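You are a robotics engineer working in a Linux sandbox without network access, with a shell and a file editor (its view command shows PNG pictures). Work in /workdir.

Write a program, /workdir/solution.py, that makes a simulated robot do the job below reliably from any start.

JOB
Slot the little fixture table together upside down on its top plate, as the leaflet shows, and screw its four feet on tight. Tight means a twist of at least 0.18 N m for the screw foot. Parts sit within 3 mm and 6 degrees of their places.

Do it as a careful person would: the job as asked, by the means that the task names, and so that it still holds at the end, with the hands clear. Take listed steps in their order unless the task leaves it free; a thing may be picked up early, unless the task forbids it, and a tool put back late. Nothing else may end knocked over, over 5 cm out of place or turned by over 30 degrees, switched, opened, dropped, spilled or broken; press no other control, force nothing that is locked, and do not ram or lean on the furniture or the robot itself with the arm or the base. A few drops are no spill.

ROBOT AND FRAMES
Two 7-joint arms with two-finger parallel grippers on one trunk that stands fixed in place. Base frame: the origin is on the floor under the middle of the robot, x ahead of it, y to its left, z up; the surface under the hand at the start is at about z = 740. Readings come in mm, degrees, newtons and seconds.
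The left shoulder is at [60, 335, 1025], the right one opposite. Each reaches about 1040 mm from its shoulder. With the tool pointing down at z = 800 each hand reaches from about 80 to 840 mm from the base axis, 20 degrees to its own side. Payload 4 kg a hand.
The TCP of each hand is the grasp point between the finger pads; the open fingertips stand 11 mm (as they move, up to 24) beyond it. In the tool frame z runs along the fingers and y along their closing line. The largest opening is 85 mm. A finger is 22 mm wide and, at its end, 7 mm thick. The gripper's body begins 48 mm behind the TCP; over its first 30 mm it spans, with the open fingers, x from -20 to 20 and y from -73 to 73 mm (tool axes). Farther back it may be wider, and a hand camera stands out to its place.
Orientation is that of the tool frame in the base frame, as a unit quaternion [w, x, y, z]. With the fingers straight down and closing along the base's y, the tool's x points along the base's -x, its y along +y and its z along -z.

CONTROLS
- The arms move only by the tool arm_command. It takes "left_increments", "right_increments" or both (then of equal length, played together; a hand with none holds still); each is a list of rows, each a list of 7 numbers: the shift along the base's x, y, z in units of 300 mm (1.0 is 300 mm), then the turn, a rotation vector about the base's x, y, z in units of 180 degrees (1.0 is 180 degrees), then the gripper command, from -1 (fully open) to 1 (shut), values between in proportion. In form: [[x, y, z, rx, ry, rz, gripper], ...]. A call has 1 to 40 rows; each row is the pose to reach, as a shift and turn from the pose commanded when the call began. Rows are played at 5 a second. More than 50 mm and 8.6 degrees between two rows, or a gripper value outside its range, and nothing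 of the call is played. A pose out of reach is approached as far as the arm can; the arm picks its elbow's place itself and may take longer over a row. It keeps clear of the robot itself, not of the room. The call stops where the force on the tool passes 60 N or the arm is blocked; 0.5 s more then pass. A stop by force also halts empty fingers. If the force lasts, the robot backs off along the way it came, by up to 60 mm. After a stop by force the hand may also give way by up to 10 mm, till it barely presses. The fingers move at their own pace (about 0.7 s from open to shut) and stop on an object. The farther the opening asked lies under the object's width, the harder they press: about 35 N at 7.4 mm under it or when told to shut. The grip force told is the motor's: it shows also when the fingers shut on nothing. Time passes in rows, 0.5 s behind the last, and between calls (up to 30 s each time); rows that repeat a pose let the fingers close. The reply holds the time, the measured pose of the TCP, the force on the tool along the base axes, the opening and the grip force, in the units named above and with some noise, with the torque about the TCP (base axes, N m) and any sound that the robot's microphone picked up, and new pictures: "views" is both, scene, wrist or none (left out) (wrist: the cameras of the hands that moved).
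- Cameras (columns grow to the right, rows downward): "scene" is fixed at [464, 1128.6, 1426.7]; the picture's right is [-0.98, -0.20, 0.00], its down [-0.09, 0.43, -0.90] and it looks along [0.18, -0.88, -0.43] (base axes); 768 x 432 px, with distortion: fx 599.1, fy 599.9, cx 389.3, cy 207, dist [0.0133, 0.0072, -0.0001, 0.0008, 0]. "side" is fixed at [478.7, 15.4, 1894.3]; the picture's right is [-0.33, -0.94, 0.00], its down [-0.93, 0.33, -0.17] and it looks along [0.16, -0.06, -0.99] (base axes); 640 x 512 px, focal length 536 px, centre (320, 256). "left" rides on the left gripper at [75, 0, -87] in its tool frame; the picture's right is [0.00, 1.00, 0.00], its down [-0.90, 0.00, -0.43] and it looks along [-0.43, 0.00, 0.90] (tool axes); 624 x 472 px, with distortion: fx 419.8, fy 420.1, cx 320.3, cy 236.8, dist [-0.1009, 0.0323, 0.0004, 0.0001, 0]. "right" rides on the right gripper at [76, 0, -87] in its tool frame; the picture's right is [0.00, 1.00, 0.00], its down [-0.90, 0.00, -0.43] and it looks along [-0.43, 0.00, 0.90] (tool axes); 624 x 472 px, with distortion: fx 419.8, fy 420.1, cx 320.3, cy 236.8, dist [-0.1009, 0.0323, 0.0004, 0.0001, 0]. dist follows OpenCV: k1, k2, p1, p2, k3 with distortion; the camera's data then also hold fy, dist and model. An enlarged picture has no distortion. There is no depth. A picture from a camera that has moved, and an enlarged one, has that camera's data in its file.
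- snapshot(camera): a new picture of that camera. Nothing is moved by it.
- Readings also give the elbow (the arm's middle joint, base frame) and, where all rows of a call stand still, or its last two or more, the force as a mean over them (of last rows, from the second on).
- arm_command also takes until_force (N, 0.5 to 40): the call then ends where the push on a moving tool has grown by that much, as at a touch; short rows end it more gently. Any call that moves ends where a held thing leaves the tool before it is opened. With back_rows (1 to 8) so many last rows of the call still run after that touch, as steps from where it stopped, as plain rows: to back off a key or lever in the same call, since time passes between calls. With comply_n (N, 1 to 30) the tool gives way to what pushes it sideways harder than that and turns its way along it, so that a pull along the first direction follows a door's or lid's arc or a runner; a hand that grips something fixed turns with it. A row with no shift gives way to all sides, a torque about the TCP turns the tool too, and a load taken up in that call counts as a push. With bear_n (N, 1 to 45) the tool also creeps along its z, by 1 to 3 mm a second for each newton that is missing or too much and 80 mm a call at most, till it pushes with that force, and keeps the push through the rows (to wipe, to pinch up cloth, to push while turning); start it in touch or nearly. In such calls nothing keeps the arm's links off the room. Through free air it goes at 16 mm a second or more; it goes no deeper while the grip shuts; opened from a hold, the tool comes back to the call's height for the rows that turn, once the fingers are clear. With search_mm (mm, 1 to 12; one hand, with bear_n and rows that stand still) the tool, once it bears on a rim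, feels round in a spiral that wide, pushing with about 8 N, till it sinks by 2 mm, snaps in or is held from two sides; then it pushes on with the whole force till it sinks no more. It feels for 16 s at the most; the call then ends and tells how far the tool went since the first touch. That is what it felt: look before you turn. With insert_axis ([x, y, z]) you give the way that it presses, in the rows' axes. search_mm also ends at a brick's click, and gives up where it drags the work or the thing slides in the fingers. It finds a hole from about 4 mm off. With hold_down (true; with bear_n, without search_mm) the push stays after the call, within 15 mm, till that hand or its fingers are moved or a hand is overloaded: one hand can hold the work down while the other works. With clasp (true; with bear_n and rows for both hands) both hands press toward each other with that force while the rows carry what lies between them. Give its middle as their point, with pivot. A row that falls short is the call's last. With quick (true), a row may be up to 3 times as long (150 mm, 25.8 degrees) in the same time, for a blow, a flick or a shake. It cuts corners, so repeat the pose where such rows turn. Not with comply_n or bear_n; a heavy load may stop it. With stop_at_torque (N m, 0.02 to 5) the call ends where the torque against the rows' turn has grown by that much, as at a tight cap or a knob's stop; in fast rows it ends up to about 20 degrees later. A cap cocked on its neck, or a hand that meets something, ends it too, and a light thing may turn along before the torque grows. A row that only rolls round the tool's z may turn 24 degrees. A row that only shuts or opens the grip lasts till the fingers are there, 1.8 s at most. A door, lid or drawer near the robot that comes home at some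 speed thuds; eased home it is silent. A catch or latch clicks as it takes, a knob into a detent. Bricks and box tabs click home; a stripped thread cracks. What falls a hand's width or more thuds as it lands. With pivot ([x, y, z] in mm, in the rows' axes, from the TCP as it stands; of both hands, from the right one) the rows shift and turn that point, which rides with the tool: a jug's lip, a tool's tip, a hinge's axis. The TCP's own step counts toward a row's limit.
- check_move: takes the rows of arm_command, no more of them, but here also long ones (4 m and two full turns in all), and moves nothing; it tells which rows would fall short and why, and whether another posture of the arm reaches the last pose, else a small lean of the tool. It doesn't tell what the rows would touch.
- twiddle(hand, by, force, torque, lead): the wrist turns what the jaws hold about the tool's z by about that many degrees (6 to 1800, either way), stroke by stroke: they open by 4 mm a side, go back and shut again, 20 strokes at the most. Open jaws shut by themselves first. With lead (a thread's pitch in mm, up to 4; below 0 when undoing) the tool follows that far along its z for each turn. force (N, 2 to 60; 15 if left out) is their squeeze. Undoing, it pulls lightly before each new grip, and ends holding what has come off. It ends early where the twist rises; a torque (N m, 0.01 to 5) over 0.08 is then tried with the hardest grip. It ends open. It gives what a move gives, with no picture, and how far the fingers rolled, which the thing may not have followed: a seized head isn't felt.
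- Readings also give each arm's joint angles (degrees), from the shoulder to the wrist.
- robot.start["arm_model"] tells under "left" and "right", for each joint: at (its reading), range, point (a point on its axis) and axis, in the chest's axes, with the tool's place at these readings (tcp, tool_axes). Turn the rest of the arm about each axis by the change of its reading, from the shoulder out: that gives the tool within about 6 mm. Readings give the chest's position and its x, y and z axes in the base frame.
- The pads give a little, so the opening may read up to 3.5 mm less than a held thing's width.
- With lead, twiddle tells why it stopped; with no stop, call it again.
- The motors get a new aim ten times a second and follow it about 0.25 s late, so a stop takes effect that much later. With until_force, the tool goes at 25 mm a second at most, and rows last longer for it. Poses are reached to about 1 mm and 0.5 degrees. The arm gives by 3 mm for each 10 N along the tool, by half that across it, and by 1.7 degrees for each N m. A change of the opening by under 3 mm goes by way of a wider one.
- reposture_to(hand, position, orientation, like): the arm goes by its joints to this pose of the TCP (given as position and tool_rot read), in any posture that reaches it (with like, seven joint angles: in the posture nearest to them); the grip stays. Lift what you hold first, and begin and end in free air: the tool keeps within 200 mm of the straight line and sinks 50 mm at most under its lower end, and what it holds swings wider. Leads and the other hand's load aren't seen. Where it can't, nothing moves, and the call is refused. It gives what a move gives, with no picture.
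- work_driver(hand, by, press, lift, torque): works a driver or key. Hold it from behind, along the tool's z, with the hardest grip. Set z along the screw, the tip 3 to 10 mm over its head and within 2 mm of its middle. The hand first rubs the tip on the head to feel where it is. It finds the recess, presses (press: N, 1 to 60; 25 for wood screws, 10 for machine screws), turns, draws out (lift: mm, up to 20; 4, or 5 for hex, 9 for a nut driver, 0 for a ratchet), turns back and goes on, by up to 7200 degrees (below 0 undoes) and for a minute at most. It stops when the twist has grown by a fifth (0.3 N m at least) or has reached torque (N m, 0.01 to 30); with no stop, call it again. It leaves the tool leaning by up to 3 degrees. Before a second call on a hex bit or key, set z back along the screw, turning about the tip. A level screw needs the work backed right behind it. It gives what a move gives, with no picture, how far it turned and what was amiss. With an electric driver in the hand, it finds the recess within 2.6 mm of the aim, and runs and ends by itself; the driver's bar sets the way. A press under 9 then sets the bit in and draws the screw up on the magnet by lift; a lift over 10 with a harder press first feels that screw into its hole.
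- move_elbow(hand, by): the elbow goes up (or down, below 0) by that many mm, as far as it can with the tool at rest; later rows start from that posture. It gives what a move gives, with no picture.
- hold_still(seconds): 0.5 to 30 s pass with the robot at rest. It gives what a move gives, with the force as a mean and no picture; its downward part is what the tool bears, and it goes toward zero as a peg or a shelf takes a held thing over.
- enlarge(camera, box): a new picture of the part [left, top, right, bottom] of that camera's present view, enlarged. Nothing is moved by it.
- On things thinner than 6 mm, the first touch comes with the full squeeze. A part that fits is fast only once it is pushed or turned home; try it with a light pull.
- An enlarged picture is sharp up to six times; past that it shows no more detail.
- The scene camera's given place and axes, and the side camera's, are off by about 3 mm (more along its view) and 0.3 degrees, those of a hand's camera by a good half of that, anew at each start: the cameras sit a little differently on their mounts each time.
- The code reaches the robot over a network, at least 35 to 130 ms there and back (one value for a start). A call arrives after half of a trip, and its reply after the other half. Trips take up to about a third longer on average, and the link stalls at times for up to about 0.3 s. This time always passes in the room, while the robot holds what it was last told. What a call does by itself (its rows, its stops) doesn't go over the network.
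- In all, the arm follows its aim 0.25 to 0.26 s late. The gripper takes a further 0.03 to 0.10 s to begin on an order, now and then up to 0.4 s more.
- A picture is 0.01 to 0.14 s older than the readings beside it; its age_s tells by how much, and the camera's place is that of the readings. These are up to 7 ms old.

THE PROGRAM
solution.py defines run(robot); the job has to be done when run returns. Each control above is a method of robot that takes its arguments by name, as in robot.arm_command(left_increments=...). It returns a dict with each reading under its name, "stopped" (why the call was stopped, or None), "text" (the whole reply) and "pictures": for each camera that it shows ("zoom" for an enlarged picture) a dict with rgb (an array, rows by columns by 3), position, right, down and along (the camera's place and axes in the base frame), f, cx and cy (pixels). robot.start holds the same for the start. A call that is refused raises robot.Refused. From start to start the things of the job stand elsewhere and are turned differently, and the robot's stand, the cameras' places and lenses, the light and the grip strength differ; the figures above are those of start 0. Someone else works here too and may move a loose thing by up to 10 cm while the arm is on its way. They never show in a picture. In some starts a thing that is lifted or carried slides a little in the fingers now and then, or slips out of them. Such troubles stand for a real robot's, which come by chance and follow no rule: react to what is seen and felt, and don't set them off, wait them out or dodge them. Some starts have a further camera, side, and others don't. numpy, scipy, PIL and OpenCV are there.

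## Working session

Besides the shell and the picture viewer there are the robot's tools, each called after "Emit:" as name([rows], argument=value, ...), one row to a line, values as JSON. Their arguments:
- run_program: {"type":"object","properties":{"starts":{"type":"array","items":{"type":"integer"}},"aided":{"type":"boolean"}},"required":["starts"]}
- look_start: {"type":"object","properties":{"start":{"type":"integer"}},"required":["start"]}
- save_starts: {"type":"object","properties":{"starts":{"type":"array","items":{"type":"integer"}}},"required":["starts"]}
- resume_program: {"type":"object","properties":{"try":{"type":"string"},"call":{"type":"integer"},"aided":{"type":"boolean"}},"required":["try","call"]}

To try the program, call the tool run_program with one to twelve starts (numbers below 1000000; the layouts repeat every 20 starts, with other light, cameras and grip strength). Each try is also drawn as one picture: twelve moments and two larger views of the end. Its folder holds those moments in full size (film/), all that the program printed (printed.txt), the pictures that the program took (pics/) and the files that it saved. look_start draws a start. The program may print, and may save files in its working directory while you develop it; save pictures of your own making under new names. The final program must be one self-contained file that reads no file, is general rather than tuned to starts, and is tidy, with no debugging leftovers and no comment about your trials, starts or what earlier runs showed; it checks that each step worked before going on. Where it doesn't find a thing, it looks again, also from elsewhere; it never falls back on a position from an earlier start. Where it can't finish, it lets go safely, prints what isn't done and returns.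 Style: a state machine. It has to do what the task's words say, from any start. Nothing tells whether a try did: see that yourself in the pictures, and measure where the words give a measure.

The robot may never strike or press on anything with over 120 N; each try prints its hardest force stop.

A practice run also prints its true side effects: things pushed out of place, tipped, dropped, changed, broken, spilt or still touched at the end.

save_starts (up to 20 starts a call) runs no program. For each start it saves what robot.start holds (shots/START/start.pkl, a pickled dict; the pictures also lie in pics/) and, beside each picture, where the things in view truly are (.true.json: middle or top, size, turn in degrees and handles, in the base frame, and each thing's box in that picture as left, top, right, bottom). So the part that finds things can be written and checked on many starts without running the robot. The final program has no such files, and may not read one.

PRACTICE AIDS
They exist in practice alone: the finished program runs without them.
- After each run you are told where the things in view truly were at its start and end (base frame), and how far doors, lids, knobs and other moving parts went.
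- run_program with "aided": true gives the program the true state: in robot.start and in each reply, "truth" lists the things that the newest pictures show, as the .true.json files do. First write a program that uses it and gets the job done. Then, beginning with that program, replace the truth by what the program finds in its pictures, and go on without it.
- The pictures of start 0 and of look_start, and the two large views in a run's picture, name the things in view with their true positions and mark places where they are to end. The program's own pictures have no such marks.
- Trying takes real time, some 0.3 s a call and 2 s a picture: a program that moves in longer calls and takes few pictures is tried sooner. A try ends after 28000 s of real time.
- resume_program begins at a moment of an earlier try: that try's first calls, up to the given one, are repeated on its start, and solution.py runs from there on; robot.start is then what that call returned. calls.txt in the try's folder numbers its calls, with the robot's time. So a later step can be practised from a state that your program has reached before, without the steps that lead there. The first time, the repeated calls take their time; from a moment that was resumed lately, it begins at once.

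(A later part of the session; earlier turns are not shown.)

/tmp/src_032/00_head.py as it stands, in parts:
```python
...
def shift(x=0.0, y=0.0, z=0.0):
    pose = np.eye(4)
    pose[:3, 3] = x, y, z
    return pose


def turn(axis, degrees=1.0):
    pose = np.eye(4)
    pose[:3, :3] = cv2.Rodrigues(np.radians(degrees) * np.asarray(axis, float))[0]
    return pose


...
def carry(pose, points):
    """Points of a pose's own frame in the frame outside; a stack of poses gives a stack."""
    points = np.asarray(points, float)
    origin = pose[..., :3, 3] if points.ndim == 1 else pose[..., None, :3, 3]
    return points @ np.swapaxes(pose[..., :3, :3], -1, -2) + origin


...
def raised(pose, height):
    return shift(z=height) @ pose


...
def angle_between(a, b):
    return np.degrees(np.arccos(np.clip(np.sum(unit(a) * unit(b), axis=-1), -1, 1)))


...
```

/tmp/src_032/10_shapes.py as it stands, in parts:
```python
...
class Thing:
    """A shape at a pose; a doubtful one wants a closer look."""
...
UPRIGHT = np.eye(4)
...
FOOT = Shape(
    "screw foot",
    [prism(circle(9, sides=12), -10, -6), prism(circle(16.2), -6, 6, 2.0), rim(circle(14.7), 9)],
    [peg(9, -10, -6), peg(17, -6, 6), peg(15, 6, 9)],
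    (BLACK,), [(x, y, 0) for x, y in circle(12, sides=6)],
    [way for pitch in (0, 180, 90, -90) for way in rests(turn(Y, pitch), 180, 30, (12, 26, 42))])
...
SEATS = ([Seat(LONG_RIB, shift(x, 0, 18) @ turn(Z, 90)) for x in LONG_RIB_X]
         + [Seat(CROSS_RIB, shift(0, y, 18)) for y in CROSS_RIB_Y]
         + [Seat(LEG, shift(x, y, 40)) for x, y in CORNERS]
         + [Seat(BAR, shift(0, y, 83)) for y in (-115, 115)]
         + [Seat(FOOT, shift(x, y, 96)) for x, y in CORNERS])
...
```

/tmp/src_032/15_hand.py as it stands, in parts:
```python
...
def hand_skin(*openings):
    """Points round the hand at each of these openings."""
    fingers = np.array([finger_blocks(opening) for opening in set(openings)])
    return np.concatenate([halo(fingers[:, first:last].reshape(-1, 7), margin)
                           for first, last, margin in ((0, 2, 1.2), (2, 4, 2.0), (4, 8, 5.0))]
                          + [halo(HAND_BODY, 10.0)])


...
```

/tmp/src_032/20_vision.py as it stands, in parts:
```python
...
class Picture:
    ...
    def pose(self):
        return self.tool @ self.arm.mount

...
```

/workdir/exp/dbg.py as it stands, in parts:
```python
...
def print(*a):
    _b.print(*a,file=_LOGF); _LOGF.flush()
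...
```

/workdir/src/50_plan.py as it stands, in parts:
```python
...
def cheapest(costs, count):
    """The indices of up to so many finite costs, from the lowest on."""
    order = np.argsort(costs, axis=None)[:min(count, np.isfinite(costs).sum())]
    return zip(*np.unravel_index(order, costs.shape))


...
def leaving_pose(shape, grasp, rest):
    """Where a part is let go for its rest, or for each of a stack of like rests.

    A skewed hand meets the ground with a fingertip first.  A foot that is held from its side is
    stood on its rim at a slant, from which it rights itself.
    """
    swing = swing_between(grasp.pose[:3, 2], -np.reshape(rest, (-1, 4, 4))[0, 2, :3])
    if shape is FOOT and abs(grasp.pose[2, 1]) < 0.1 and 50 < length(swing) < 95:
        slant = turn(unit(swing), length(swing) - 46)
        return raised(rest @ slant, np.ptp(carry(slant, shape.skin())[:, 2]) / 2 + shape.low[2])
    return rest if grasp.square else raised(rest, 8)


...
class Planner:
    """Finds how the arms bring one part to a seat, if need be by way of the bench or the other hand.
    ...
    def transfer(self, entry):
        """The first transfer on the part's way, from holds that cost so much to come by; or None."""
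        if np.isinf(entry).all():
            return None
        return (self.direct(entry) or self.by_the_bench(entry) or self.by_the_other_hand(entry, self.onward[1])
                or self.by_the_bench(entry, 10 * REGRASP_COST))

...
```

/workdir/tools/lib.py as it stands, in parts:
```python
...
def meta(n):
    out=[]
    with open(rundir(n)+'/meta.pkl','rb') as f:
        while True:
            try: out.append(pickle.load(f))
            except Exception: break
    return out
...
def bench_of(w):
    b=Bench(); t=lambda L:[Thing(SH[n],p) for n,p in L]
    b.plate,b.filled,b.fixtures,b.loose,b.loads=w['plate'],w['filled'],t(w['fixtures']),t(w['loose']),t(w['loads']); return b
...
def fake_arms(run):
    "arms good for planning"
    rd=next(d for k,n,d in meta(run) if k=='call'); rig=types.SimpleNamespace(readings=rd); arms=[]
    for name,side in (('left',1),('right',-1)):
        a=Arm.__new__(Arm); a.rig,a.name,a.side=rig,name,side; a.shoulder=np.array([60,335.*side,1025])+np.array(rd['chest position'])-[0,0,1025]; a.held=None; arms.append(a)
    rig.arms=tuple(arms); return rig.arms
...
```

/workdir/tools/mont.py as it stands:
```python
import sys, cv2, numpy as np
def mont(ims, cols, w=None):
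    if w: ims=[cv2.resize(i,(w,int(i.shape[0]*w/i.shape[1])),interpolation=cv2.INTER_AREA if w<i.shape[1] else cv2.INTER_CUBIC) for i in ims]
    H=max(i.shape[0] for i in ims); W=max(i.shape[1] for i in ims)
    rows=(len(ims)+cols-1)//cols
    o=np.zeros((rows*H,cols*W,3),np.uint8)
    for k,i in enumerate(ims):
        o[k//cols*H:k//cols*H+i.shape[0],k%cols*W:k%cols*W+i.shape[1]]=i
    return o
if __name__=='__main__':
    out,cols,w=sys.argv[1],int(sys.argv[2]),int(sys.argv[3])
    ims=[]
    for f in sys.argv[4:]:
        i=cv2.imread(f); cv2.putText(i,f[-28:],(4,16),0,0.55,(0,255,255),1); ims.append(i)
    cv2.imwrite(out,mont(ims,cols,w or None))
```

```bash
cd /workdir; cat src/60_job.py | head -420
```

```text
# ---------------------------------------------------------------- the job

MOST_SETBACKS, MOST_ERRANDS, MOST_ATTEMPTS, MOST_STROKES = 14, 200, 5, 18
PITCH = 1.25
STROKE = 210.0
TIGHT = 0.28
TURNING_HAND = Shape("turning hand", [], [peg(106, -175, -78), peg(75, -92, -15)])
BERTH = Shape("berth", [], [peg(90, 0, 100)])

# What numpy and OpenCV raise where the pictures hold nothing to work on.
NOTHING_TO_GO_BY = (ValueError, IndexError, np.linalg.LinAlgError, cv2.error)


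def hook(arm, plate):
    """The pose at which the arm's fingertips stand on the bench behind the plate's far edge."""
    for lean in range(14, 46):
        pose = (plate @ shift(106, 100 * arm.side, -6) @ turn(Z, 180) @ turn(Y, lean) @ DOWN
                @ shift(HALF_PAD, 0, -finger_reach(30)))
        if np.isfinite(arm.strain(raised(pose, HOVER))):
            break
    return pose


def building_site(arms, plate):
    """The plate's pose once it is near enough for a hand to stand upright over each of its corners."""
    tools = np.array([shift(x, y, 140) @ DOWN for x, y in CORNERS])
    far_rib = shift(LONG_RIB_X[0], 0, 70)
    for pull in range(0, 160, 2):
        site = plate @ shift(-pull)
        corners = np.min([arm.posture(site @ tools)[0] for arm in arms], axis=0)
        leaning = [arm.posture(site @ far_rib @ turn(X, -30 * arm.side) @ DOWN)[0] for arm in arms]
        if max(*corners, *leaning) < LONGEST_STRETCH - 20:
            break
    return site


def stroke(start, axis, degrees):
    """Rows that turn the tool from the start down a thread round the upright through the axis point."""
    return [shift(*axis) @ shift(z=-PITCH * angle / 360) @ turn(Z, -angle) @ shift(*-axis) @ start
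            for angle in np.linspace(0, degrees, int(abs(degrees) / 22) + 2)]


def wound_back(arm, poses):
    """That one of the tool's poses which leaves the wrist a full stroke."""
    return np.argmin(abs(arm.posture(poses)[2] + STROKE / 2))


class Job:
    """The state machine.  Each state is a method that does its step, checks it and gives the next state."""

    def __init__(self, robot):
        self.rig = Rig(robot)
        self.arms = self.rig.arms
        self.bench = Bench()
        self.mover = Mover(self.arms, self.bench)
        self.home = None
        self.trouble_spot = None
        self.view_is_stale = True
        self.setbacks = self.fumbles = self.errands = self.pulls = 0
        self.wanted = []
        self.planner = self.transfer = self.seat = self.slack_foot = None

    def run(self):
        state, most_filled = self.survey, 0
        while state:
            try:
                state = state()
            except (Setback, *NOTHING_TO_GO_BY) as setback:
                print(f"Setback: {setback}.")
                self.setbacks += 1
                if state == self.finish:
                    break
                state = self.recover if self.setbacks < MOST_SETBACKS + MOST_ATTEMPTS else self.finish
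            if len(self.bench.filled) > most_filled:
                most_filled, self.setbacks = len(self.bench.filled), 0
                for arm in self.arms:
                    arm.dead_ends.clear()
        self.report()

    def report(self):
        for shape in HANDLING:
            if self.bench.open_seats(shape):
                print(f"Not done: {len(self.bench.open_seats(shape))} x {shape.name} not fitted.")
        if self.slack_foot is not None:
            print("Not done: a screw foot is not tight.")

    @property
    def carrier(self):
        return next((arm for arm in self.arms if arm.held), None)

    @property
    def site(self):
        """Where the table is built: where its plate lies, unless that has yet to be drawn near."""
        plate = self.bench.plate
        if self.bench.filled or self.pulls >= MOST_ATTEMPTS:
            return plate
        site = building_site(self.arms, plate @ turn(Z, heading(self.home) - heading(plate)))
        return site if length(site[:3, 3] - plate[:3, 3]) > 10 else plate

    @property
    def pull(self):
        return length(self.site[:3, 3] - self.bench.plate[:3, 3])

    def corridor(self):
        """The room that the table takes up, on its way nearer and while it is built."""
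        half = self.pull / 2
        return Thing(Shape("corridor", [], [block(100 + half, 150, -6, 110, -half)]), self.bench.plate)

    # ------------------------------------------------------------ looking

    def survey(self):
        """Look over the bench and find everything on it."""
        bench = self.bench
        pictures = self.mover.sweep()
        for arm in self.arms:
            arm.wood = wood_colour([picture for picture in pictures if picture.arm is arm])
        guess, _ = find_board(PLATE, pictures, [])
        if self.home is None:
            bench.plate = guess
            bench.fixtures = list(filter(None, [find_leaflet(pictures, bench.things())]))
            pictures += self.align_cameras(pictures)
        if not bench.follow_table(pictures, guesses=[guess]):
            raise Setback("the top plate is not to be seen")
        if self.home is None:
            self.home = bench.plate
        bench.review_seats(pictures)
        self.find_parts(pictures)
        self.count_fallen_into_place()
        self.view_is_stale = False
        return self.choose

    def find_parts(self, pictures):
        """Take stock, with close looks at what is doubtful and a second sweep for what is missing."""
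        bench, visited, swept = self.bench, [], False
        spots = [] if self.trouble_spot is None else [self.trouble_spot]
        for _ in range(4):
            for spot in spots:
                if all(length(spot - earlier) > 70 for earlier in visited):
                    pictures += self.mover.look(self.mover.nearer_arm(spot), spot)
                    visited.append(spot)
            bench.take_stock(pictures)
            spots = [part.middle for part in bench.loose
                     if part.doubtful and all(length(part.middle - earlier) > 70 for earlier in visited)]
            if not swept and any(map(bench.missing, HANDLING)):
                pictures, swept = pictures + self.mover.sweep(), True
            elif not spots:
                break

    def align_cameras(self, earlier=()):
        """Calibrate both hands' cameras on the plate; gives the pictures taken for it."""
        bench = self.bench
        pictures = [picture for arm in self.arms for picture in self.mover.look(arm, bench.plate[:3, 3])]
        for _ in range(4):
            bench.plate = calibrate(self.arms, bench.plate, [*earlier, *pictures], bench.loose)
        return pictures

    def count_fallen_into_place(self):
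        bench = self.bench
        for part in list(bench.loose):
            for number in bench.open_seats(part.shape) if part.shape is not FOOT else []:
                goals = turns_of(part.shape, bench.plate @ SEATS[number].pose)
                misses = length(carry(goals, part.shape.spine) - carry(part.pose, part.shape.spine))
                if misses.max(axis=1).min() < 3:
                    bench.loose.remove(part)
                    bench.filled |= {number}

    def side_pictures(self, worker, part):
        """Pictures of a part at the worker's hand from both cameras."""
        return [worker.other.picture(carry(part.pose, part.shape.corners(40))), worker.picture()]

    def measure_hold(self, arm, pictures):
        """Find how the part sits in the fingers, where it may have slid."""
        shape, others, tool = arm.held.shape, self.bench.things(), arm.pose
        freedom = in_axes(tool, [5, 0.3, 5, 0.1 if arm.grasp.square else 8, 0.1 if shape is FOOT else 5, 0.3])
        swing = 0 if shape is FOOT else min(6.0, 400 / length(shape.high))
        guesses = [tool @ shift(z=sag) @ arm.held.pose for sag in range(0, HANDLING[shape].sag + 1, 12)]
        fits = [fit(shape, arm.load.pose, pictures, others, freedom)]
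        for span in (7, 14, 28):
            steps = grid_of_steps(in_axes(tool, [span, 0, min(span, 12), 0, swing * span / 10, 0])[::2], (21, 11, 9))
            fits += [fit(shape, slide_onto(shape, guess, pictures, others, steps), pictures, others, freedom)
                     for guess in guesses]
            best = max(fits, key=lambda each: each[1] - 0.01 * min(length(each[0][:3, 3] - arm.load.middle), 14))
            if best[1] > PLAIN or span > length(shape.high) / 2:
                break
        if best[1] < SURE:
            raise Setback(f"the {shape.name} does not show in the {arm.name} hand as it should")
        arm.held.pose = inverse(tool) @ best[0]

    # ------------------------------------------------------------ deciding

    def choose(self):
        """Decide what comes next: clearing the way, bringing the plate near, or the next seat."""
        bench = self.bench
        self.errands += 1
        if self.errands > MOST_ERRANDS:
            return self.finish
        if self.view_is_stale:
            return self.survey
        if self.slack_foot is not None:
            return self.tighten
        if not bench.open_seats():
            return self.push_back
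        self.seat = bench.open_seats()[0]
        shape = SEATS[self.seat].shape
        parts = self.parts_in_the_way()
        if not parts and self.pull:
            return self.draw_near
        self.wanted = parts or [part for part in bench.loose if part.shape is shape]
        if not self.wanted:
            raise Setback(f"no {shape.name} is to be seen")
        return self.fetch if self.plan(self.wanted, None if self.pull else shape) else self.make_room

    def make_room(self):
        """Decide how to free a part that no hand can take: set aside what hinders, or draw it into the open.

        Drawing may tip the part, so it comes only after a second look, and never for a foot at the bench's edge.
        """
        self.setbacks += 1
        for part in sorted(self.wanted, key=lambda each: not each.doubtful) if self.setbacks < MOST_SETBACKS else []:
            self.trouble_spot = part.middle
            planner = self.planner_for(part, None)
            if self.plan(planner.hindrances(), None, [Thing(BERTH, shift(*part.middle))]):
                return self.fetch
            if self.setbacks > 2 and (part.shape is not FOOT or self.bench.inland.take(cell_of(part.middle)) > 30):
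                self.planner, self.transfer = planner, planner.drag()
                if self.transfer:
                    return self.drag
        raise Setback(f"no hand can take the {self.wanted[0].shape.name}")

    def parts_in_the_way(self):
        """Loose parts where the table is to be, where the hands pull it, or leaning on other parts."""
        bench, corridor = self.bench, self.corridor()
        hooks = [hook(arm, bench.plate) for arm in self.arms]
        flat_parts = [part for part in bench.loose if part.shape not in (LEG, FOOT)]
        return [part for part in bench.loose
                if clearance(part.shape.skin(), part.pose, [corridor], 50.0)[0] < (40 if part.shape is LEG else 10)
                or self.pull and clearance(hand_skin(30), hooks, [part]).min() < 5
                or part not in flat_parts and clearance(part.shape.skin(4.0), part.pose, flat_parts)[0] < 4]

    def planner_for(self, part, due, keep_out=()):
        """A planner that takes the part to the next seat if it has the due shape, and else aside."""
        seats = [self.seat] if part.shape is due else self.bench.open_seats(part.shape)
        hooks = [Thing(hand_shape(30), hook(arm, self.bench.plate)) for arm in self.arms if self.pull]
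        return Planner(self.arms, self.bench, part, [self.site @ SEATS[number].pose for number in seats],
                       [self.corridor(), *hooks, *keep_out], part.shape is not due)

    def plan(self, parts, due, keep_out=()):
        """Settle on the cheapest transfer of one of the parts; tells whether there is one."""
        for self.planner in sorted((self.planner_for(part, due, keep_out) for part in parts), key=Planner.outlook):
            self.transfer = self.planner.transfer(self.planner.picking)
            if self.transfer:
                return True
        return False

    def deliver(self):
        """Decide where the part in the hand goes; after two setbacks with it, it is set down first."""
        hold = self.planner.hold_of(self.carrier)
        self.transfer = self.planner.transfer(hold) if self.fumbles < 2 else self.planner.way_out(hold)
        if self.transfer is None:
            raise Setback(f"there is no place for the {self.carrier.held.shape.name}")
        if self.transfer.rest is not None:
            return self.set_down
        if self.transfer.meeting is not None:
            return self.hand_over
        return self.start_thread if self.carrier.held.shape is FOOT else self.slot_in

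    # ------------------------------------------------------------ moving the plate

    def draw_near(self):
        """Pull the plate into reach by its far edge, with both hands."""
        bench, site = self.bench, self.site
        self.pulls += 1
        way = step_between(bench.plate, site @ shift(-13))
        plates = [nudged(bench.plate, way * share) for share in np.linspace(0, 1, int(length(way) / 4) + 2)]
        routes = {}
        for arm in self.arms:
            start = hook(arm, bench.plate)
            self.mover.travel(arm, raised(start, HOVER), 30)
            if not arm.move(raised(start, -8), pace=3, until_force=3):
                raise Setback("a hand does not feel the bench behind the plate")
            ground = arm.aim[2, 3] - start[2, 3]
            routes[arm] = [raised(start, ground - 4), *(raised(hook(arm, plate), ground - 8) for plate in plates),
                           *(raised(hook(arm, site @ shift(back)), ground + back) for back in (-8, -4, 0, 3))]
        self.rig.play(routes)
        for arm in self.arms:
            arm.lift(70)
        guesses, middle = plates[::-3], site[:3, 3]
        if not bench.follow_table(self.mover.look(self.mover.nearer_arm(middle), middle, ROUND[2:3]), (), guesses):
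            raise Setback("the plate is not where it was pulled to")
        if not self.pull:
            self.align_cameras()
        return self.choose

    def push_back(self):
        """Push the finished table back to where its plate lay."""
        bench = self.bench
        if self.home[0, 3] - bench.plate[0, 3] < 3:
            return self.finish
        touch = (shift(LONG_RIB_X[-1] - 2, 0, 14) @ turn(Z, 180) @ turn(Y, 6) @ DOWN
                 @ shift(-HALF_PAD, 0, -finger_reach(WIDEST)))
        arm = self.mover.nearer_arm(bench.plate[:3, 3])
        ready = bench.plate @ shift(-10) @ touch
        self.mover.park(arm.other)
        self.mover.travel(arm, raised(ready, 60), WIDEST)
        if arm.move(ready, pace=5, until_force=8):
            raise Setback("the hand met something on its way down to push the table")
        goal = self.home @ touch
        stopped = arm.move(bench.plate @ touch, goal, pace=5, until_force=40)
        for _ in range(MOST_ATTEMPTS):
            lag = step_between(arm.pose, goal) * [1, 1, 0, 0, 0, 1]
            if stopped or length(lag) < 1:
                break
            stopped = arm.move(nudged(arm.aim, 0.8 * lag), pace=3, until_force=30)
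        bench.plate = nudged(self.home, step_between(goal, arm.pose) * [1, 1, 0, 0, 0, 1])
        self.home = bench.plate
        arm.move(bench.plate @ shift(-10) @ touch, pace=8)
        arm.lift(120)
        return self.finish

    # ------------------------------------------------------------ moving the parts

    def fetch(self):
        """Go to the chosen part, see that it is still there, and pick it up."""
        part, arm, grasp = self.planner.part, self.transfer.arm, self.transfer.grasp
        self.trouble_spot, expected = part.middle, part.pose
        self.mover.travel(arm, arm.within_reach(part.pose @ grasp.pose @ BACKED_OFF), grasp.opening)
        if not self.bench.follow_part(part, [arm.picture()]):
            raise Setback(f"the {part.shape.name} is no longer where it was seen")
        if length(step_between(expected, part.pose)) > 4:
            return self.choose
        self.bench.loose.remove(part)
        self.fumbles = self.bench.misses[part.shape] = 0
        self.take(arm, part, grasp, grasp.thin)
        arm.lift(45)
        return self.deliver

    def take(self, arm, part, grasp, feel):
        """Shut the hand on the part; with feel, as low as the ground beside it allows."""
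        tool = part.pose @ grasp.pose
        self.bench.mishaps.append(tool)
        stopped = arm.move(tool @ shift(z=-40), tool @ shift(z=6 * grasp.thin), pace=5, until_force=4 if feel else 9)
        if stopped and carry(inverse(tool), arm.pose[:3, 3])[2] < -4:
            raise Setback(f"the {arm.name} hand met something on its way to the {part.shape.name}")
        if stopped:
            growth = finger_reach(grasp.width) - finger_reach(grasp.opening)
            arm.move(arm.aim @ shift(z=-growth) if grasp.square else raised(arm.aim, -2.5))
        arm.grip(0)
        arm.grasp = grasp
        if not -max(2.0, grasp.width / 8) < arm.width - grasp.width < (3 if grasp.square else 10):
            arm.let_go()
            raise Setback(f"the {arm.name} hand has not got hold of the {part.shape.name}")
        self.bench.mishaps.pop()
        arm.held = Thing(part.shape, inverse(grasp.pose))
        arm.held.pose[::2, 3] = (inverse(arm.pose) @ part.pose)[::2, 3]

    def hand_over(self):
        """Pass the part to the other hand."""
        giver, taker, grasp = self.carrier, self.carrier.other, self.transfer.second
        self.mover.travel(giver, self.transfer.meeting @ giver.grasp.pose)
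        self.mover.travel(taker, self.transfer.meeting @ grasp.pose @ BACKED_OFF, grasp.opening + 10)
        self.measure_hold(giver, [taker.picture(), giver.picture()])
        self.take(taker, giver.load, grasp, False)
        giver.let_go()
        self.mover.park(giver)
        return self.deliver

    def set_down(self):
        """Leave the part at its rest on the bench."""
        arm = self.carrier
        part = Thing(arm.held.shape, self.transfer.rest)
        tool = leaving_pose(part.shape, arm.grasp, part.pose) @ inverse(arm.held.pose)
        self.mover.travel(arm, arm.within_reach(raised(tool, 2 * HOVER)))
        arm.move(arm.within_reach(raised(tool, -HOVER)), pace=4, until_force=5)
        self.bench.loose.append(part)
        self.trouble_spot = part.middle
        arm.let_go()
        if not self.bench.follow_part(part, [arm.picture()], 16.0):
            raise Setback(f"the {part.shape.name} did not stay as it was set down")
        return self.choose

    def drag(self):
        """Press the fingertips on the part and slide it into the open."""
        part, (arm, tool, shifts) = self.planner.part, self.transfer
        self.mover.travel(arm, raised(tool, HOVER), NEARLY_SHUT)
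        if not arm.move(raised(tool, -45), pace=3, until_force=5):
            raise Setback(f"the {arm.name} hand does not feel the {part.shape.name}")
        arm.move(raised(arm.aim, -9), pace=3)
        arm.play([shift(*by) @ arm.aim for by in shifts], until_force=18)
        arm.lift(70)
        arm.trim()
        self.trouble_spot, self.view_is_stale = part.middle + shifts[-1], True
        return self.survey

    # ------------------------------------------------------------ fitting the parts

    def line_up(self, arm, place, keep_out=()):
        """Hold the part just over where it enters its place on the plate, going by both cameras."""
        bench, entry = self.bench, HANDLING[arm.held.shape].entry
        hover = entry + HOVER + HANDLING[arm.held.shape].sag / 2
        self.mover.travel(arm, arm.within_reach(raised(bench.plate @ place, hover) @ inverse(arm.held.pose)))
        self.mover.watch(arm, arm.load, [Thing(shape, arm.pose) for shape in keep_out])
        for _ in range(MOST_ATTEMPTS):
            pictures = self.side_pictures(arm, arm.load)
            if not bench.follow_table(pictures, [arm.load]):
                raise Setback("the table is no longer where it was")
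            self.measure_hold(arm, pictures)
            over = raised(bench.plate @ place, entry + 6)
            if length(step_between(arm.load.pose, over)[:5]) < 2:
                break
            if arm.move(over @ inverse(arm.held.pose), pace=5, until_force=9):
                raise Setback(f"the {arm.held.shape.name} met something over its seat")
            arm.trim(0.5)
        return bench.plate @ place @ inverse(arm.held.pose)

    def slot_in(self):
        """Lower the part into its seat, feeling for the way in where it catches, and let go."""
        arm, bench = self.carrier, self.bench
        shape = arm.held.shape
```

```bash
cd /workdir; cat > exp/brink3.py <<'EOF'
exec(open('/workdir/tools/lib.py').read())
M=meta((29,72)); S=[d for k,n,d in M if k=='state' and d['name']=='choose' and any(abs(p[0,3]-494)<6 and abs(p[1,3]+491)<6 for _,p in d['world']['loose'])]
arms=fake_arms((29,72))
for a in arms: a.dead_ends=[]
b=bench_of(S[-1]['world']); b.inland=S[-1]['ground'].astype(float); rng=np.random.default_rng(int(sys.argv[1])); out=[]
for tilt in (48,52,56,60,64):
      part=Thing(FOOT,shift(494+rng.normal()*.8,-490.7,756.5+rng.normal())@turn(Z,rng.normal()*3)@turn(Y,-tilt)@turn(Z,rng.uniform(0,360))); b.loose=[part]; t=time.time()
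      P=Planner(arms,b,part,[b.plate@SEATS[18].pose],[],False); c=P.picking; T=P.transfer(c)
      print('tilt',tilt,T is not None)
      poses,taking,leaving=P.rests
      for r,k in cheapest(c,8):
          g=P.grasps[k]
          s=''
          for rest in (UPRIGHT,turn(Y,180)):
              rest=raised(rest,10); L=leaving_pose(FOOT,g,rest); t=L@g.pose
              s+=' | lean %.0f low %.1f'%(angle_between(t[:3,2],-Z),carry(t,hand_skin(g.opening))[:,2].min())
          print('  ',r,k,'%.1f'%c[r,k],'z',g.pose[:3,2].round(2),'y',g.pose[:3,1].round(2),'xz %.2f'%g.pose[2,0],'leave',np.isfinite(leaving[:,r,k]).sum(),s)
EOF
cat tools/lib.py | head -20; python3 exp/brink3.py 1
```

```text
import pickle,sys,os,glob,json,time,types
W='/workdir/'
for f in sorted(glob.glob(W+'src/*.py')): exec(compile(open(f).read(),f,'exec'))
np.set_printoptions(suppress=True, precision=2, linewidth=200)
sys.path.insert(0,W+'tools')
from mont import mont
SH={s.name:s for s in (LONG_RIB,CROSS_RIB,LEG,BAR,FOOT,LONG_RACK,CROSS_RACK,LEAFLET)}
def rundir(n): return glob.glob(W+'runs/%03d_*'%n)[0] if isinstance(n,int) else W+'runs/%03d_start%d'%n if isinstance(n,tuple) else n
def meta(n):
    out=[]
    with open(rundir(n)+'/meta.pkl','rb') as f:
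        while True:
            try: out.append(pickle.load(f))
            except Exception: break
    return out
def pp(T): return '[%.1f %.1f %.1f y%.1f z%s]'%(*T[:3,3],heading(T),np.round(T[:3,2],2).tolist())
def drawn(pic,things,others=(),scale=1,colour=(0,0,255)):
    im=cv2.resize(pic.rgb[:,:,::-1],None,fx=scale,fy=scale,interpolation=cv2.INTER_CUBIC)
    for t in things:
        e=pic.edges_shown(t,[o for o in [*things,*others] if o is not t])
tilt 48 True
   1 486 5.0 z [-0.72  0.19 -0.67] y [-0.26 -0.97  0.  ] xz -0.74 leave 0  | lean 48 low -10.6 | lean 132 low -280.7
   1 19 5.5 z [-0.74  0.   -0.67] y [ 0. -1. -0.] xz -0.74 leave 0  | lean 48 low -10.6 | lean 132 low -280.7
   1 63 5.9 z [-0.72 -0.19 -0.67] y [ 0.26 -0.97 -0.  ] xz -0.74 leave 0  | lean 48 low -10.6 | lean 132 low -280.7
   1 107 6.1 z [-0.64 -0.37 -0.67] y [ 0.5  -0.87 -0.  ] xz -0.74 leave 0  | lean 48 low -10.6 | lean 132 low -280.7
   1 151 6.3 z [-0.53 -0.53 -0.67] y [ 0.71 -0.71 -0.  ] xz -0.74 leave 0  | lean 48 low -10.6 | lean 132 low -280.7
   1 149 6.9 z [-0.42 -0.42 -0.81] y [ 0.71 -0.71 -0.  ] xz -0.59 leave 235  | lean 36 low 4.0 | lean 144 low -322.9
   1 65 7.0 z [-0.82 -0.22 -0.53] y [ 0.26 -0.97 -0.  ] xz -0.85 leave 0  | lean 46 low -4.0 | lean 122 low -235.4
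   1 109 7.0 z [-0.73 -0.42 -0.53] y [ 0.5  -0.87 -0.  ] xz -0.85 leave 0  | lean 46 low -4.0 | lean 122 low -235.4
tilt 52 False
   1 46 6.4 z [ 0.72  0.19 -0.67] y [-0.26  0.97  0.  ] xz -0.74 leave 0  | lean 48 low -10.6 | lean 132 low -280.7
   1 90 6.8 z [ 0.64  0.37 -0.67] y [-0.5   0.87  0.  ] xz -0.74 leave 0  | lean 48 low -10.6 | lean 132 low -280.7
   1 178 7.0 z [ 0.37  0.64 -0.67] y [-0.87  0.5   0.  ] xz -0.74 leave 0  | lean 48 low -10.6 | lean 132 low -280.7
   1 88 7.0 z [ 0.73  0.42 -0.53] y [-0.5   0.87  0.  ] xz -0.85 leave 0  | lean 46 low -4.0 | lean 122 low -235.4
   1 44 7.0 z [ 0.82  0.22 -0.53] y [-0.26  0.97  0.  ] xz -0.85 leave 0  | lean 46 low -4.0 | lean 122 low -235.4
   1 132 7.1 z [ 0.6   0.6  -0.53] y [-0.71  0.71  0.  ] xz -0.85 leave 0  | lean 46 low -4.0 | lean 122 low -235.4
   1 176 7.1 z [ 0.42  0.73 -0.53] y [-0.87  0.5   0.  ] xz -0.85 leave 0  | lean 46 low -4.0 | lean 122 low -235.4
   1 134 7.1 z [ 0.53  0.53 -0.67] y [-0.71  0.71  0.  ] xz -0.74 leave 0  | lean 48 low -10.6 | lean 132 low -280.7
tilt 56 False
   1 459 7.2 z [ 0.64 -0.37 -0.67] y [ 0.5   0.87 -0.  ] xz -0.74 leave 0  | lean 48 low -10.6 | lean 132 low -280.7
   1 461 7.3 z [ 0.73 -0.42 -0.53] y [ 0.5   0.87 -0.  ] xz -0.85 leave 0  | lean 46 low -4.0 | lean 122 low -235.4
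   1 44 7.7 z [ 0.82  0.22 -0.53] y [-0.26  0.97  0.  ] xz -0.85 leave 0  | lean 46 low -4.0 | lean 122 low -235.4
   1 505 7.7 z [ 0.82 -0.22 -0.53] y [ 0.26  0.97 -0.  ] xz -0.85 leave 0  | lean 46 low -4.0 | lean 122 low -235.4
   1 0 7.8 z [ 0.85  0.   -0.53] y [0. 1. 0.] xz -0.85 leave 0  | lean 46 low -4.0 | lean 122 low -235.4
   1 503 8.0 z [ 0.72 -0.19 -0.67] y [ 0.26  0.97 -0.  ] xz -0.74 leave 0  | lean 48 low -10.6 | lean 132 low -280.7
   1 2 8.3 z [ 0.74  0.   -0.67] y [0. 1. 0.] xz -0.74 leave 0  | lean 48 low -10.6 | lean 132 low -280.7
tilt 60 False
   1 0 8.1 z [ 0.85  0.   -0.53] y [0. 1. 0.] xz -0.85 leave 0  | lean 46 low -4.0 | lean 122 low -235.4
   1 132 8.4 z [ 0.6   0.6  -0.53] y [-0.71  0.71  0.  ] xz -0.85 leave 0  | lean 46 low -4.0 | lean 122 low -235.4
   1 44 8.6 z [ 0.82  0.22 -0.53] y [-0.26  0.97  0.  ] xz -0.85 leave 0  | lean 46 low -4.0 | lean 122 low -235.4
   1 88 8.7 z [ 0.73  0.42 -0.53] y [-0.5   0.87  0.  ] xz -0.85 leave 0  | lean 46 low -4.0 | lean 122 low -235.4
tilt 64 False
   1 176 8.4 z [ 0.42  0.73 -0.53] y [-0.87  0.5   0.  ] xz -0.85 leave 0  | lean 46 low -4.0 | lean 122 low -235.4
   1 220 9.2 z [ 0.22  0.82 -0.53] y [-0.97  0.26  0.  ] xz -0.85 leave 0  | lean 46 low -4.0 | lean 122 low -235.4
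   1 308 9.5 z [-0.22  0.82 -0.53] y [-0.97 -0.26  0.  ] xz -0.85 leave 0  | lean 46 low -4.0 | lean 122 low -235.4
   1 264 9.8 z [ 0.    0.85 -0.53] y [-1.  0.  0.] xz -0.85 leave 0  | lean 46 low -4.0 | lean 122 low -235.4
```

```bash
cd /workdir; sed -i 's/and 50 < length(swing) < 95:/and 40 < length(swing) < 95:/; s/length(swing) - 46)/length(swing) - 38)/' src/50_plan.py; for s in 1 2 3; do python3 exp/brink2.py $s & done; wait; nproc
```

```text
40:rest36 42:rest36 44:rest36 47:rest48 49:rest48 52:rest48 54:rest48 57:rest58 59:rest58 62:rest90 64:rest58 67:rest58 69:rest72 72:meet108 74:meet108 77:rest90 79:rest90 82:rest90 84:meet90 87:meet90 89:meet90 92:meet90 2.9s
40:rest36 42:rest36 44:rest36 47:rest48 49:rest36 52:rest48 54:rest48 57:rest58 59:rest58 62:rest58 64:rest72 67:rest72 69:rest90 72:rest72 74:rest72 77:meet108 79:rest72 82:meet90 84:meet90 87:rest90 89:meet90 92:meet90 2.7s
40:rest36 42:rest36 44:rest36 47:rest48 49:rest48 52:rest48 54:rest48 57:rest48 59:rest72 62:rest58 64:rest58 67:rest58 69:rest58 72:meet108 74:meet108 77:rest72 79:rest72 82:rest90 84:rest72 87:meet90 89:meet90 92:rest90 1.7s
2
```

```bash
cd /workdir; cat tools/b.sh tools/mocks; d=$(ls -d runs/032_*112); cat $d/printed.txt; wc -l $d/calls.txt; sed -n '1,3p' $d/calls.txt; ls $d/pics | wc -l
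```

```text
#!/bin/bash
cd /workdir; cat src/*.py exp/dbg.py "$@" > solution.py
#!/bin/bash
# mocks RUN:START[:CALL] ..
cd /workdir; export OMP_NUM_THREADS=1 OPENBLAS_NUM_THREADS=1
printf '%s\n' "$@" | xargs -P2 -I{} bash -c 'a={}; set -- ${a//:/ }; o=$(python3 exp/mock.py $@ 2>&1 | tail -1); echo "$a $o elbows $(grep -c by= /tmp/mock$2/log.txt)
$(tools/sum /tmp/mock$2 | tail -n +2 | cut -c1-140 | head -${N:-8})"' | grep .
Setback: no hand can take the screw foot.
Setback: no hand can take the screw foot.
Setback: no hand can take the screw foot.
Setback: no screw foot is to be seen.
Setback: no screw foot is to be seen.
Setback: no screw foot is to be seen.
Setback: no screw foot is to be seen.
Setback: no screw foot is to be seen.
Setback: no screw foot is to be seen.
Setback: no hand can take the screw foot.
Not done: 1 x screw foot not fitted.
2030 runs/032_start112/calls.txt
1 0.1 s snapshot
2 0.2 s snapshot
3 1.5 s arm_command
974
```

```bash
cd /workdir; d=$(ls -d runs/032_*112); ls $d; python3 - <<'EOF'
import re
L=open('/workdir/runs/032_start112/calls.txt').read().splitlines()
out=[];prev=None;n=0
for l in L[1000:1700]:
    p=l.split(None,3)
    k=p[3]
    if k!=prev:
        out.append('%s:%s'%(p[0],k.replace('arm_command','A').replace('snapshot','S').replace('check_move','C').replace('enlarge','E')))
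    prev=k
print(' '.join(out)[:200])
EOF
ls $d/pics | sed -n '500,520p'; cat tools/strip
```

```text
calls.txt
film
film.png
pics
printed.txt
solution.py
1001:C 1002:A 1003:C 1004:A 1005:C 1006:A 1007:C 1008:A 1009:C 1010:A 1011:E 1013:A 1014:E 1016:A 1018:E 1020:A 1022:C 1023:A 1024:C 1025:A 1026:C 1027:A 1028:move_elbow 1029:C 1030:A 1031:C 1032:A 10
1867_zoom.png
1870_zoom.json
1870_zoom.png
1873_zoom.json
1873_zoom.png
1876_zoom.json
1876_zoom.png
1879_zoom.json
1879_zoom.png
1885_zoom.json
1885_zoom.png
1888_zoom.json
1888_zoom.png
1891_zoom.json
1891_zoom.png
1894_zoom.json
1894_zoom.png
1897_zoom.json
1897_zoom.png
1901_zoom.json
1901_zoom.png
#!/usr/bin/env python3
"strip RUN START first last [kind z|w|a] [W]: a clean run's pictures"
import glob,cv2,json,sys
sys.path.insert(0,'/workdir/tools'); from mont import mont
r,s,a,b=map(int,sys.argv[1:5]); kind=(sys.argv[5:]or['a'])[0]; W=int((sys.argv[6:]or[200])[0]); d='/workdir/runs/%03d_start%d'%(r,s); ims=[]
for n in sorted(int(f.split('/')[-1].split('_')[0]) for f in glob.glob(d+'/pics/*_zoom.png')):
    if a<=n<=b:
        wide=json.load(open(d+'/pics/%03d_zoom.json'%n))['f']<425
        if kind=='a' or wide==(kind=='w'):
            im=cv2.resize(cv2.imread(d+'/pics/%03d_zoom.png'%n),(W,W*472//624),interpolation=cv2.INTER_AREA); cv2.putText(im,str(n),(4,18),0,.6,(0,255,255),2); ims.append(im)
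cv2.imwrite('/workdir/v/a.png',mont(ims,1400//W,None))
```

```bash
cd /workdir; tools/strip 32 112 1250 1700 w 175
```

```text
(no output)
```

View /workdir/v/a.png

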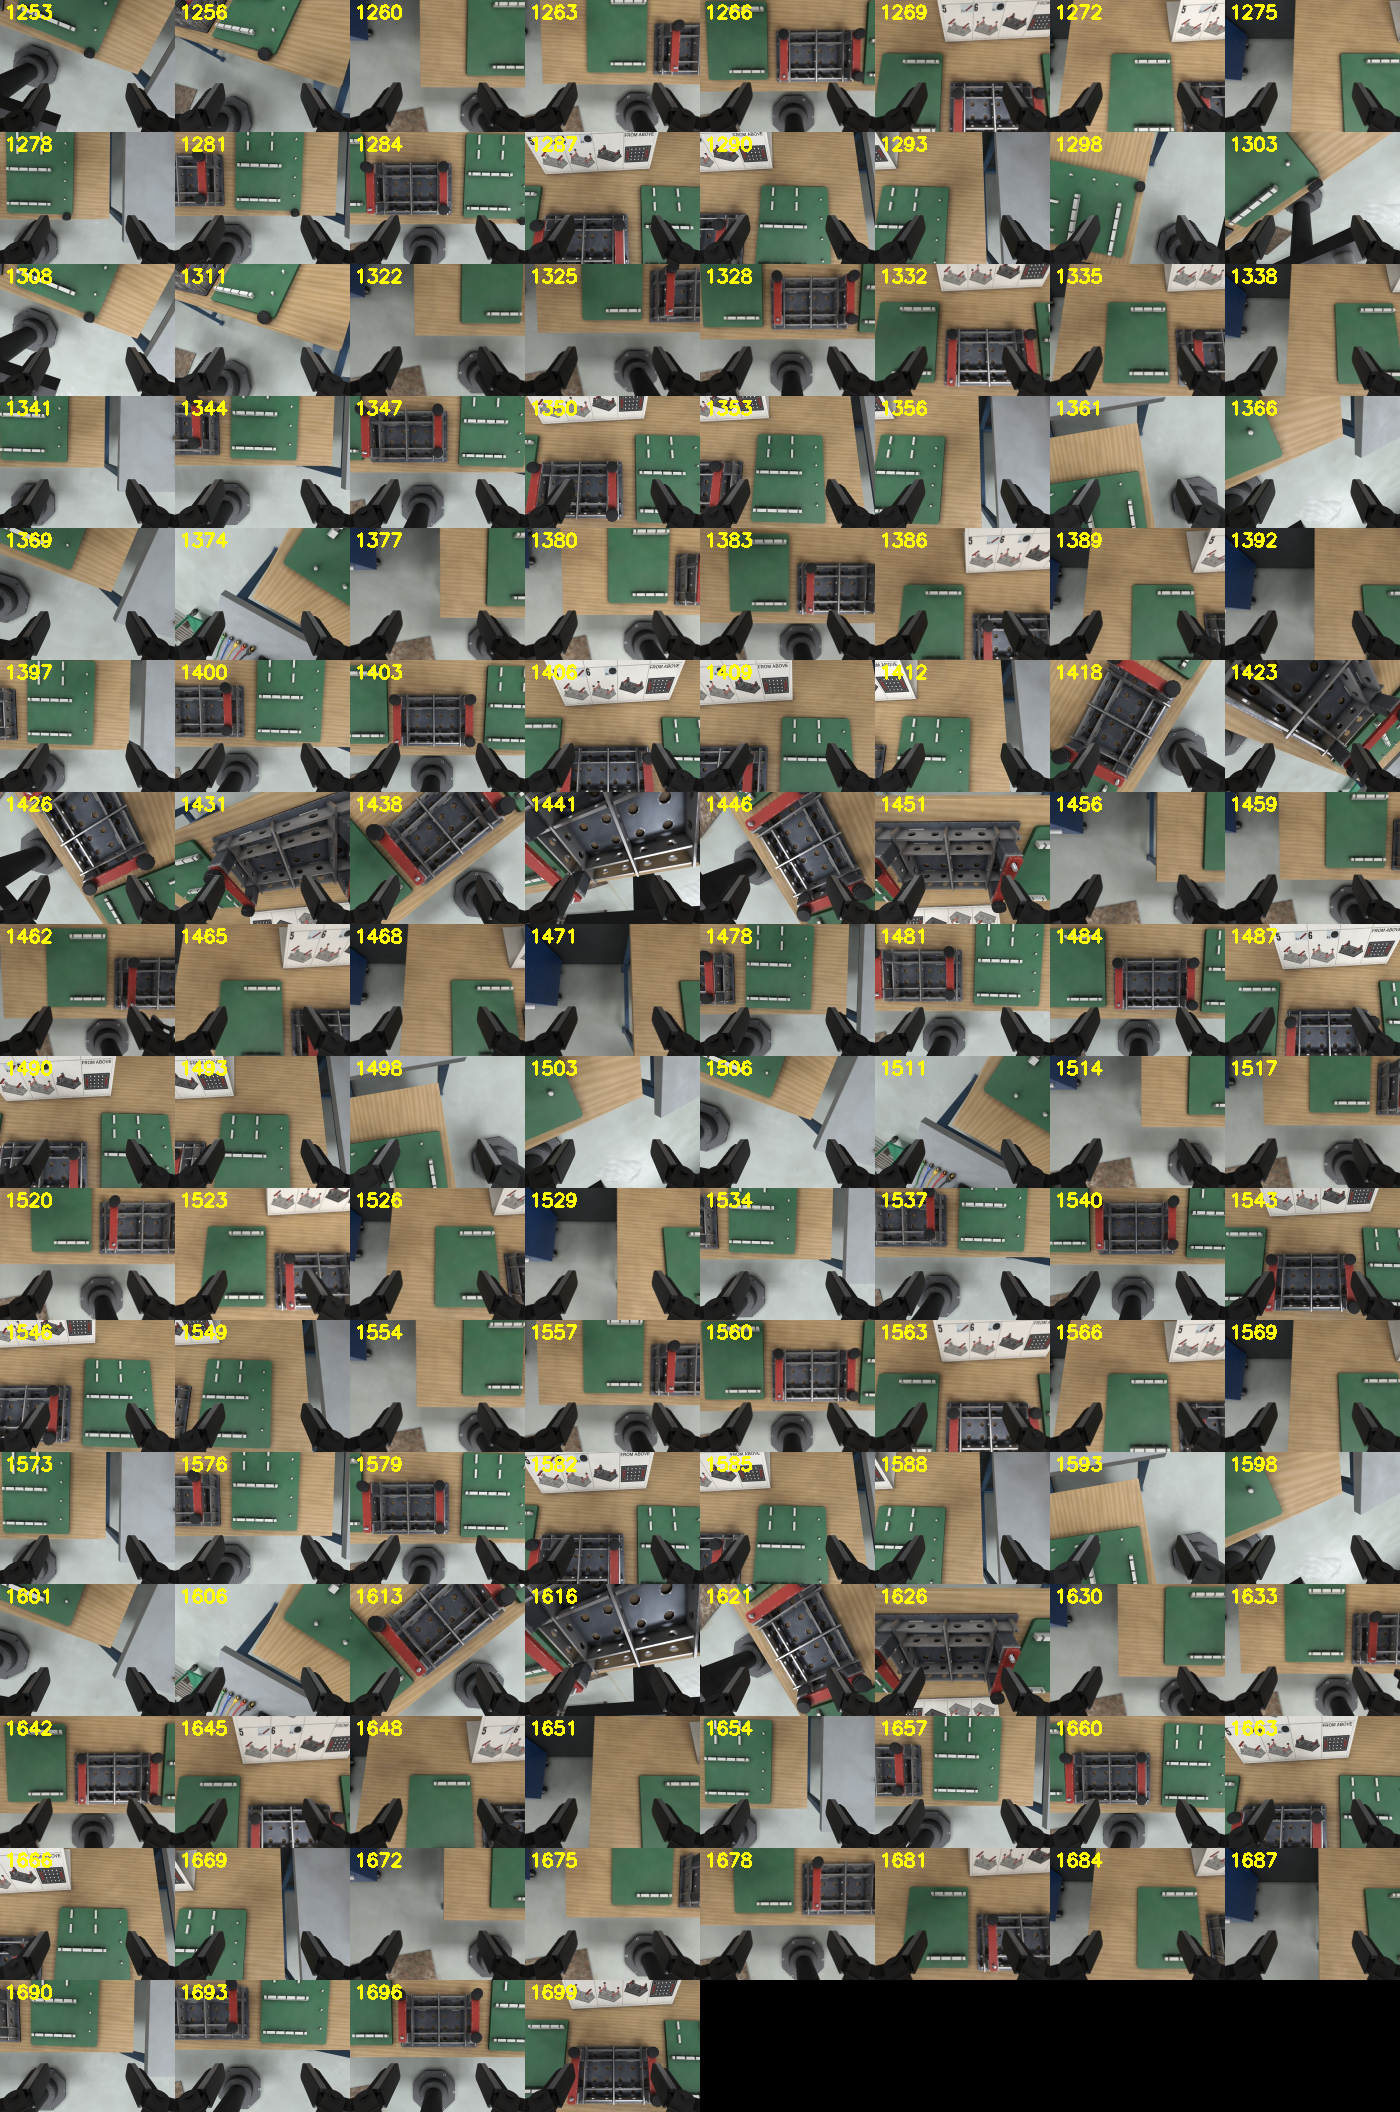

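```bash
cd /workdir; tools/b.sh; time tools/mocks 0:12 0:1; cat src/*.py > solution.py
```

```text
0:12 filled 19 setbacks 0 t 1129.7999999999997 real 56 cpu 56 elbows 9
   PLAN screw foot [493 -491 757 y175 t130>2] right grasp [-8 -4 -17 y-150 t48>30] c4 MEET [690 140 950 y11 t93>105]
0:1 filled 19 setbacks 0 t 1147.8000000000002 real 58 cpu 59 elbows 6
#726 tighten WARN unwind left [  -5.   48.   -4.  107.  -99.   63. -132.]
real	0m58.978s
user	1m54.573s
sys	0m0.378s
```

Emit:
resume_program(try="032_start112", call=1278)

```text
start 112: the program ran to its end; ended at 6677 s after 3073 calls; force stops 0; side effects: screw foot on the floor; picture: runs/033_start112/film.png
truly, at the start (base frame, mm): long rib middle [680.0, 250.0, 775.0], turned 0.0 degrees; long rib middle [680.0, 215.0, 775.0], turned 0.0 degrees; long rib middle [680.0, 180.0, 775.0], turned 0.0 degrees; long rib middle [680.0, 146.0, 775.0], turned 0.0 degrees; cross rib middle [614.0, -280.0, 774.0], turned -2.0 degrees; cross rib middle [613.0, -315.0, 774.0], turned -2.0 degrees; cross rib middle [612.0, -350.0, 774.0], turned -2.0 degrees; cross rib middle [611.0, -385.0, 774.0], turned -2.0 degrees; cross rib middle [610.0, -420.0, 774.0], turned -2.0 degrees; stub leg middle [547.0, 433.0, 755.0], turned 31.0 degrees; stub leg middle [690.0, 119.0, 787.0], turned -90.0 degrees; stub leg middle [527.0, 396.0, 789.0], turned 6.0 degrees; stub leg middle [604.0, 64.0, 795.0], turned 113.0 degrees; tie bar middle [750.0, -354.0, 762.0], turned -92.0 degrees; tie bar middle [804.0, -356.0, 762.0], turned -92.0 degrees; screw foot middle [813.0, -510.0, 761.0], turned -175.0 degrees
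truly, at the end (base frame, mm): long rib middle [540.0, -42.0, 761.0], turned -107.0 degrees; long rib middle [507.0, -32.0, 761.0], turned -107.0 degrees; long rib middle [630.0, -69.0, 761.0], turned -106.0 degrees; long rib middle [664.0, -79.0, 761.0], turned -107.0 degrees; cross rib middle [623.0, 71.0, 764.0], turned -16.0 degrees; cross rib middle [613.0, 38.0, 764.0], turned -16.0 degrees; cross rib middle [585.0, -55.0, 764.0], turned -16.0 degrees; cross rib middle [558.0, -149.0, 764.0], turned -16.0 degrees; cross rib middle [548.0, -182.0, 764.0], turned -16.0 degrees; stub leg middle [556.0, 72.0, 795.0], turned -17.0 degrees; stub leg middle [491.0, -147.0, 795.0], turned 72.0 degrees; stub leg middle [680.0, 36.0, 795.0], turned -18.0 degrees; stub leg middle [615.0, -183.0, 795.0], turned 164.0 degrees; tie bar middle [554.0, -165.0, 829.0], turned 165.0 degrees; tie bar middle [617.0, 53.0, 829.0], turned -16.0 degrees; screw foot middle [680.0, 36.0, 841.0], turned -99.0 degrees
Setback: no cross rib is to be seen.
Setback: no cross rib is to be seen.
Setback: no cross rib is to be seen.
Setback: no cross rib is to be seen.
Setback: no cross rib is to be seen.
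Setback: no cross rib is to be seen.
Setback: no cross rib is to be seen.
Setback: no cross rib is to be seen.
Setback: no cross rib is to be seen.
Setback: no cross rib is to be seen.
Setback: no cross rib is to be seen.
Setback: no cross rib is to be seen.
Setback: no cross rib is to be seen.
Setback: no cross rib is to be seen.
Setback: no stub leg is to be seen.
Setback: no stub leg is to be seen.
Setback: no stub leg is to be seen.
Setback: no stub leg is to be seen.
Setback: no hand can take the screw foot.
Setback: no stub leg is to be seen.
Setback: no stub leg is to be seen.
Setback: no stub leg is to be seen.
Setback: no stub leg is to be seen.
Setback: no stub leg is to be seen.
Setback: no stub leg is to be seen.
Setback: no stub leg is to be seen.
Setback: no stub leg is to be seen.
Not done: 4 x stub leg not fitted.
Not done: 2 x tie bar not fitted.
Not done: 4 x screw foot not fitted.
```

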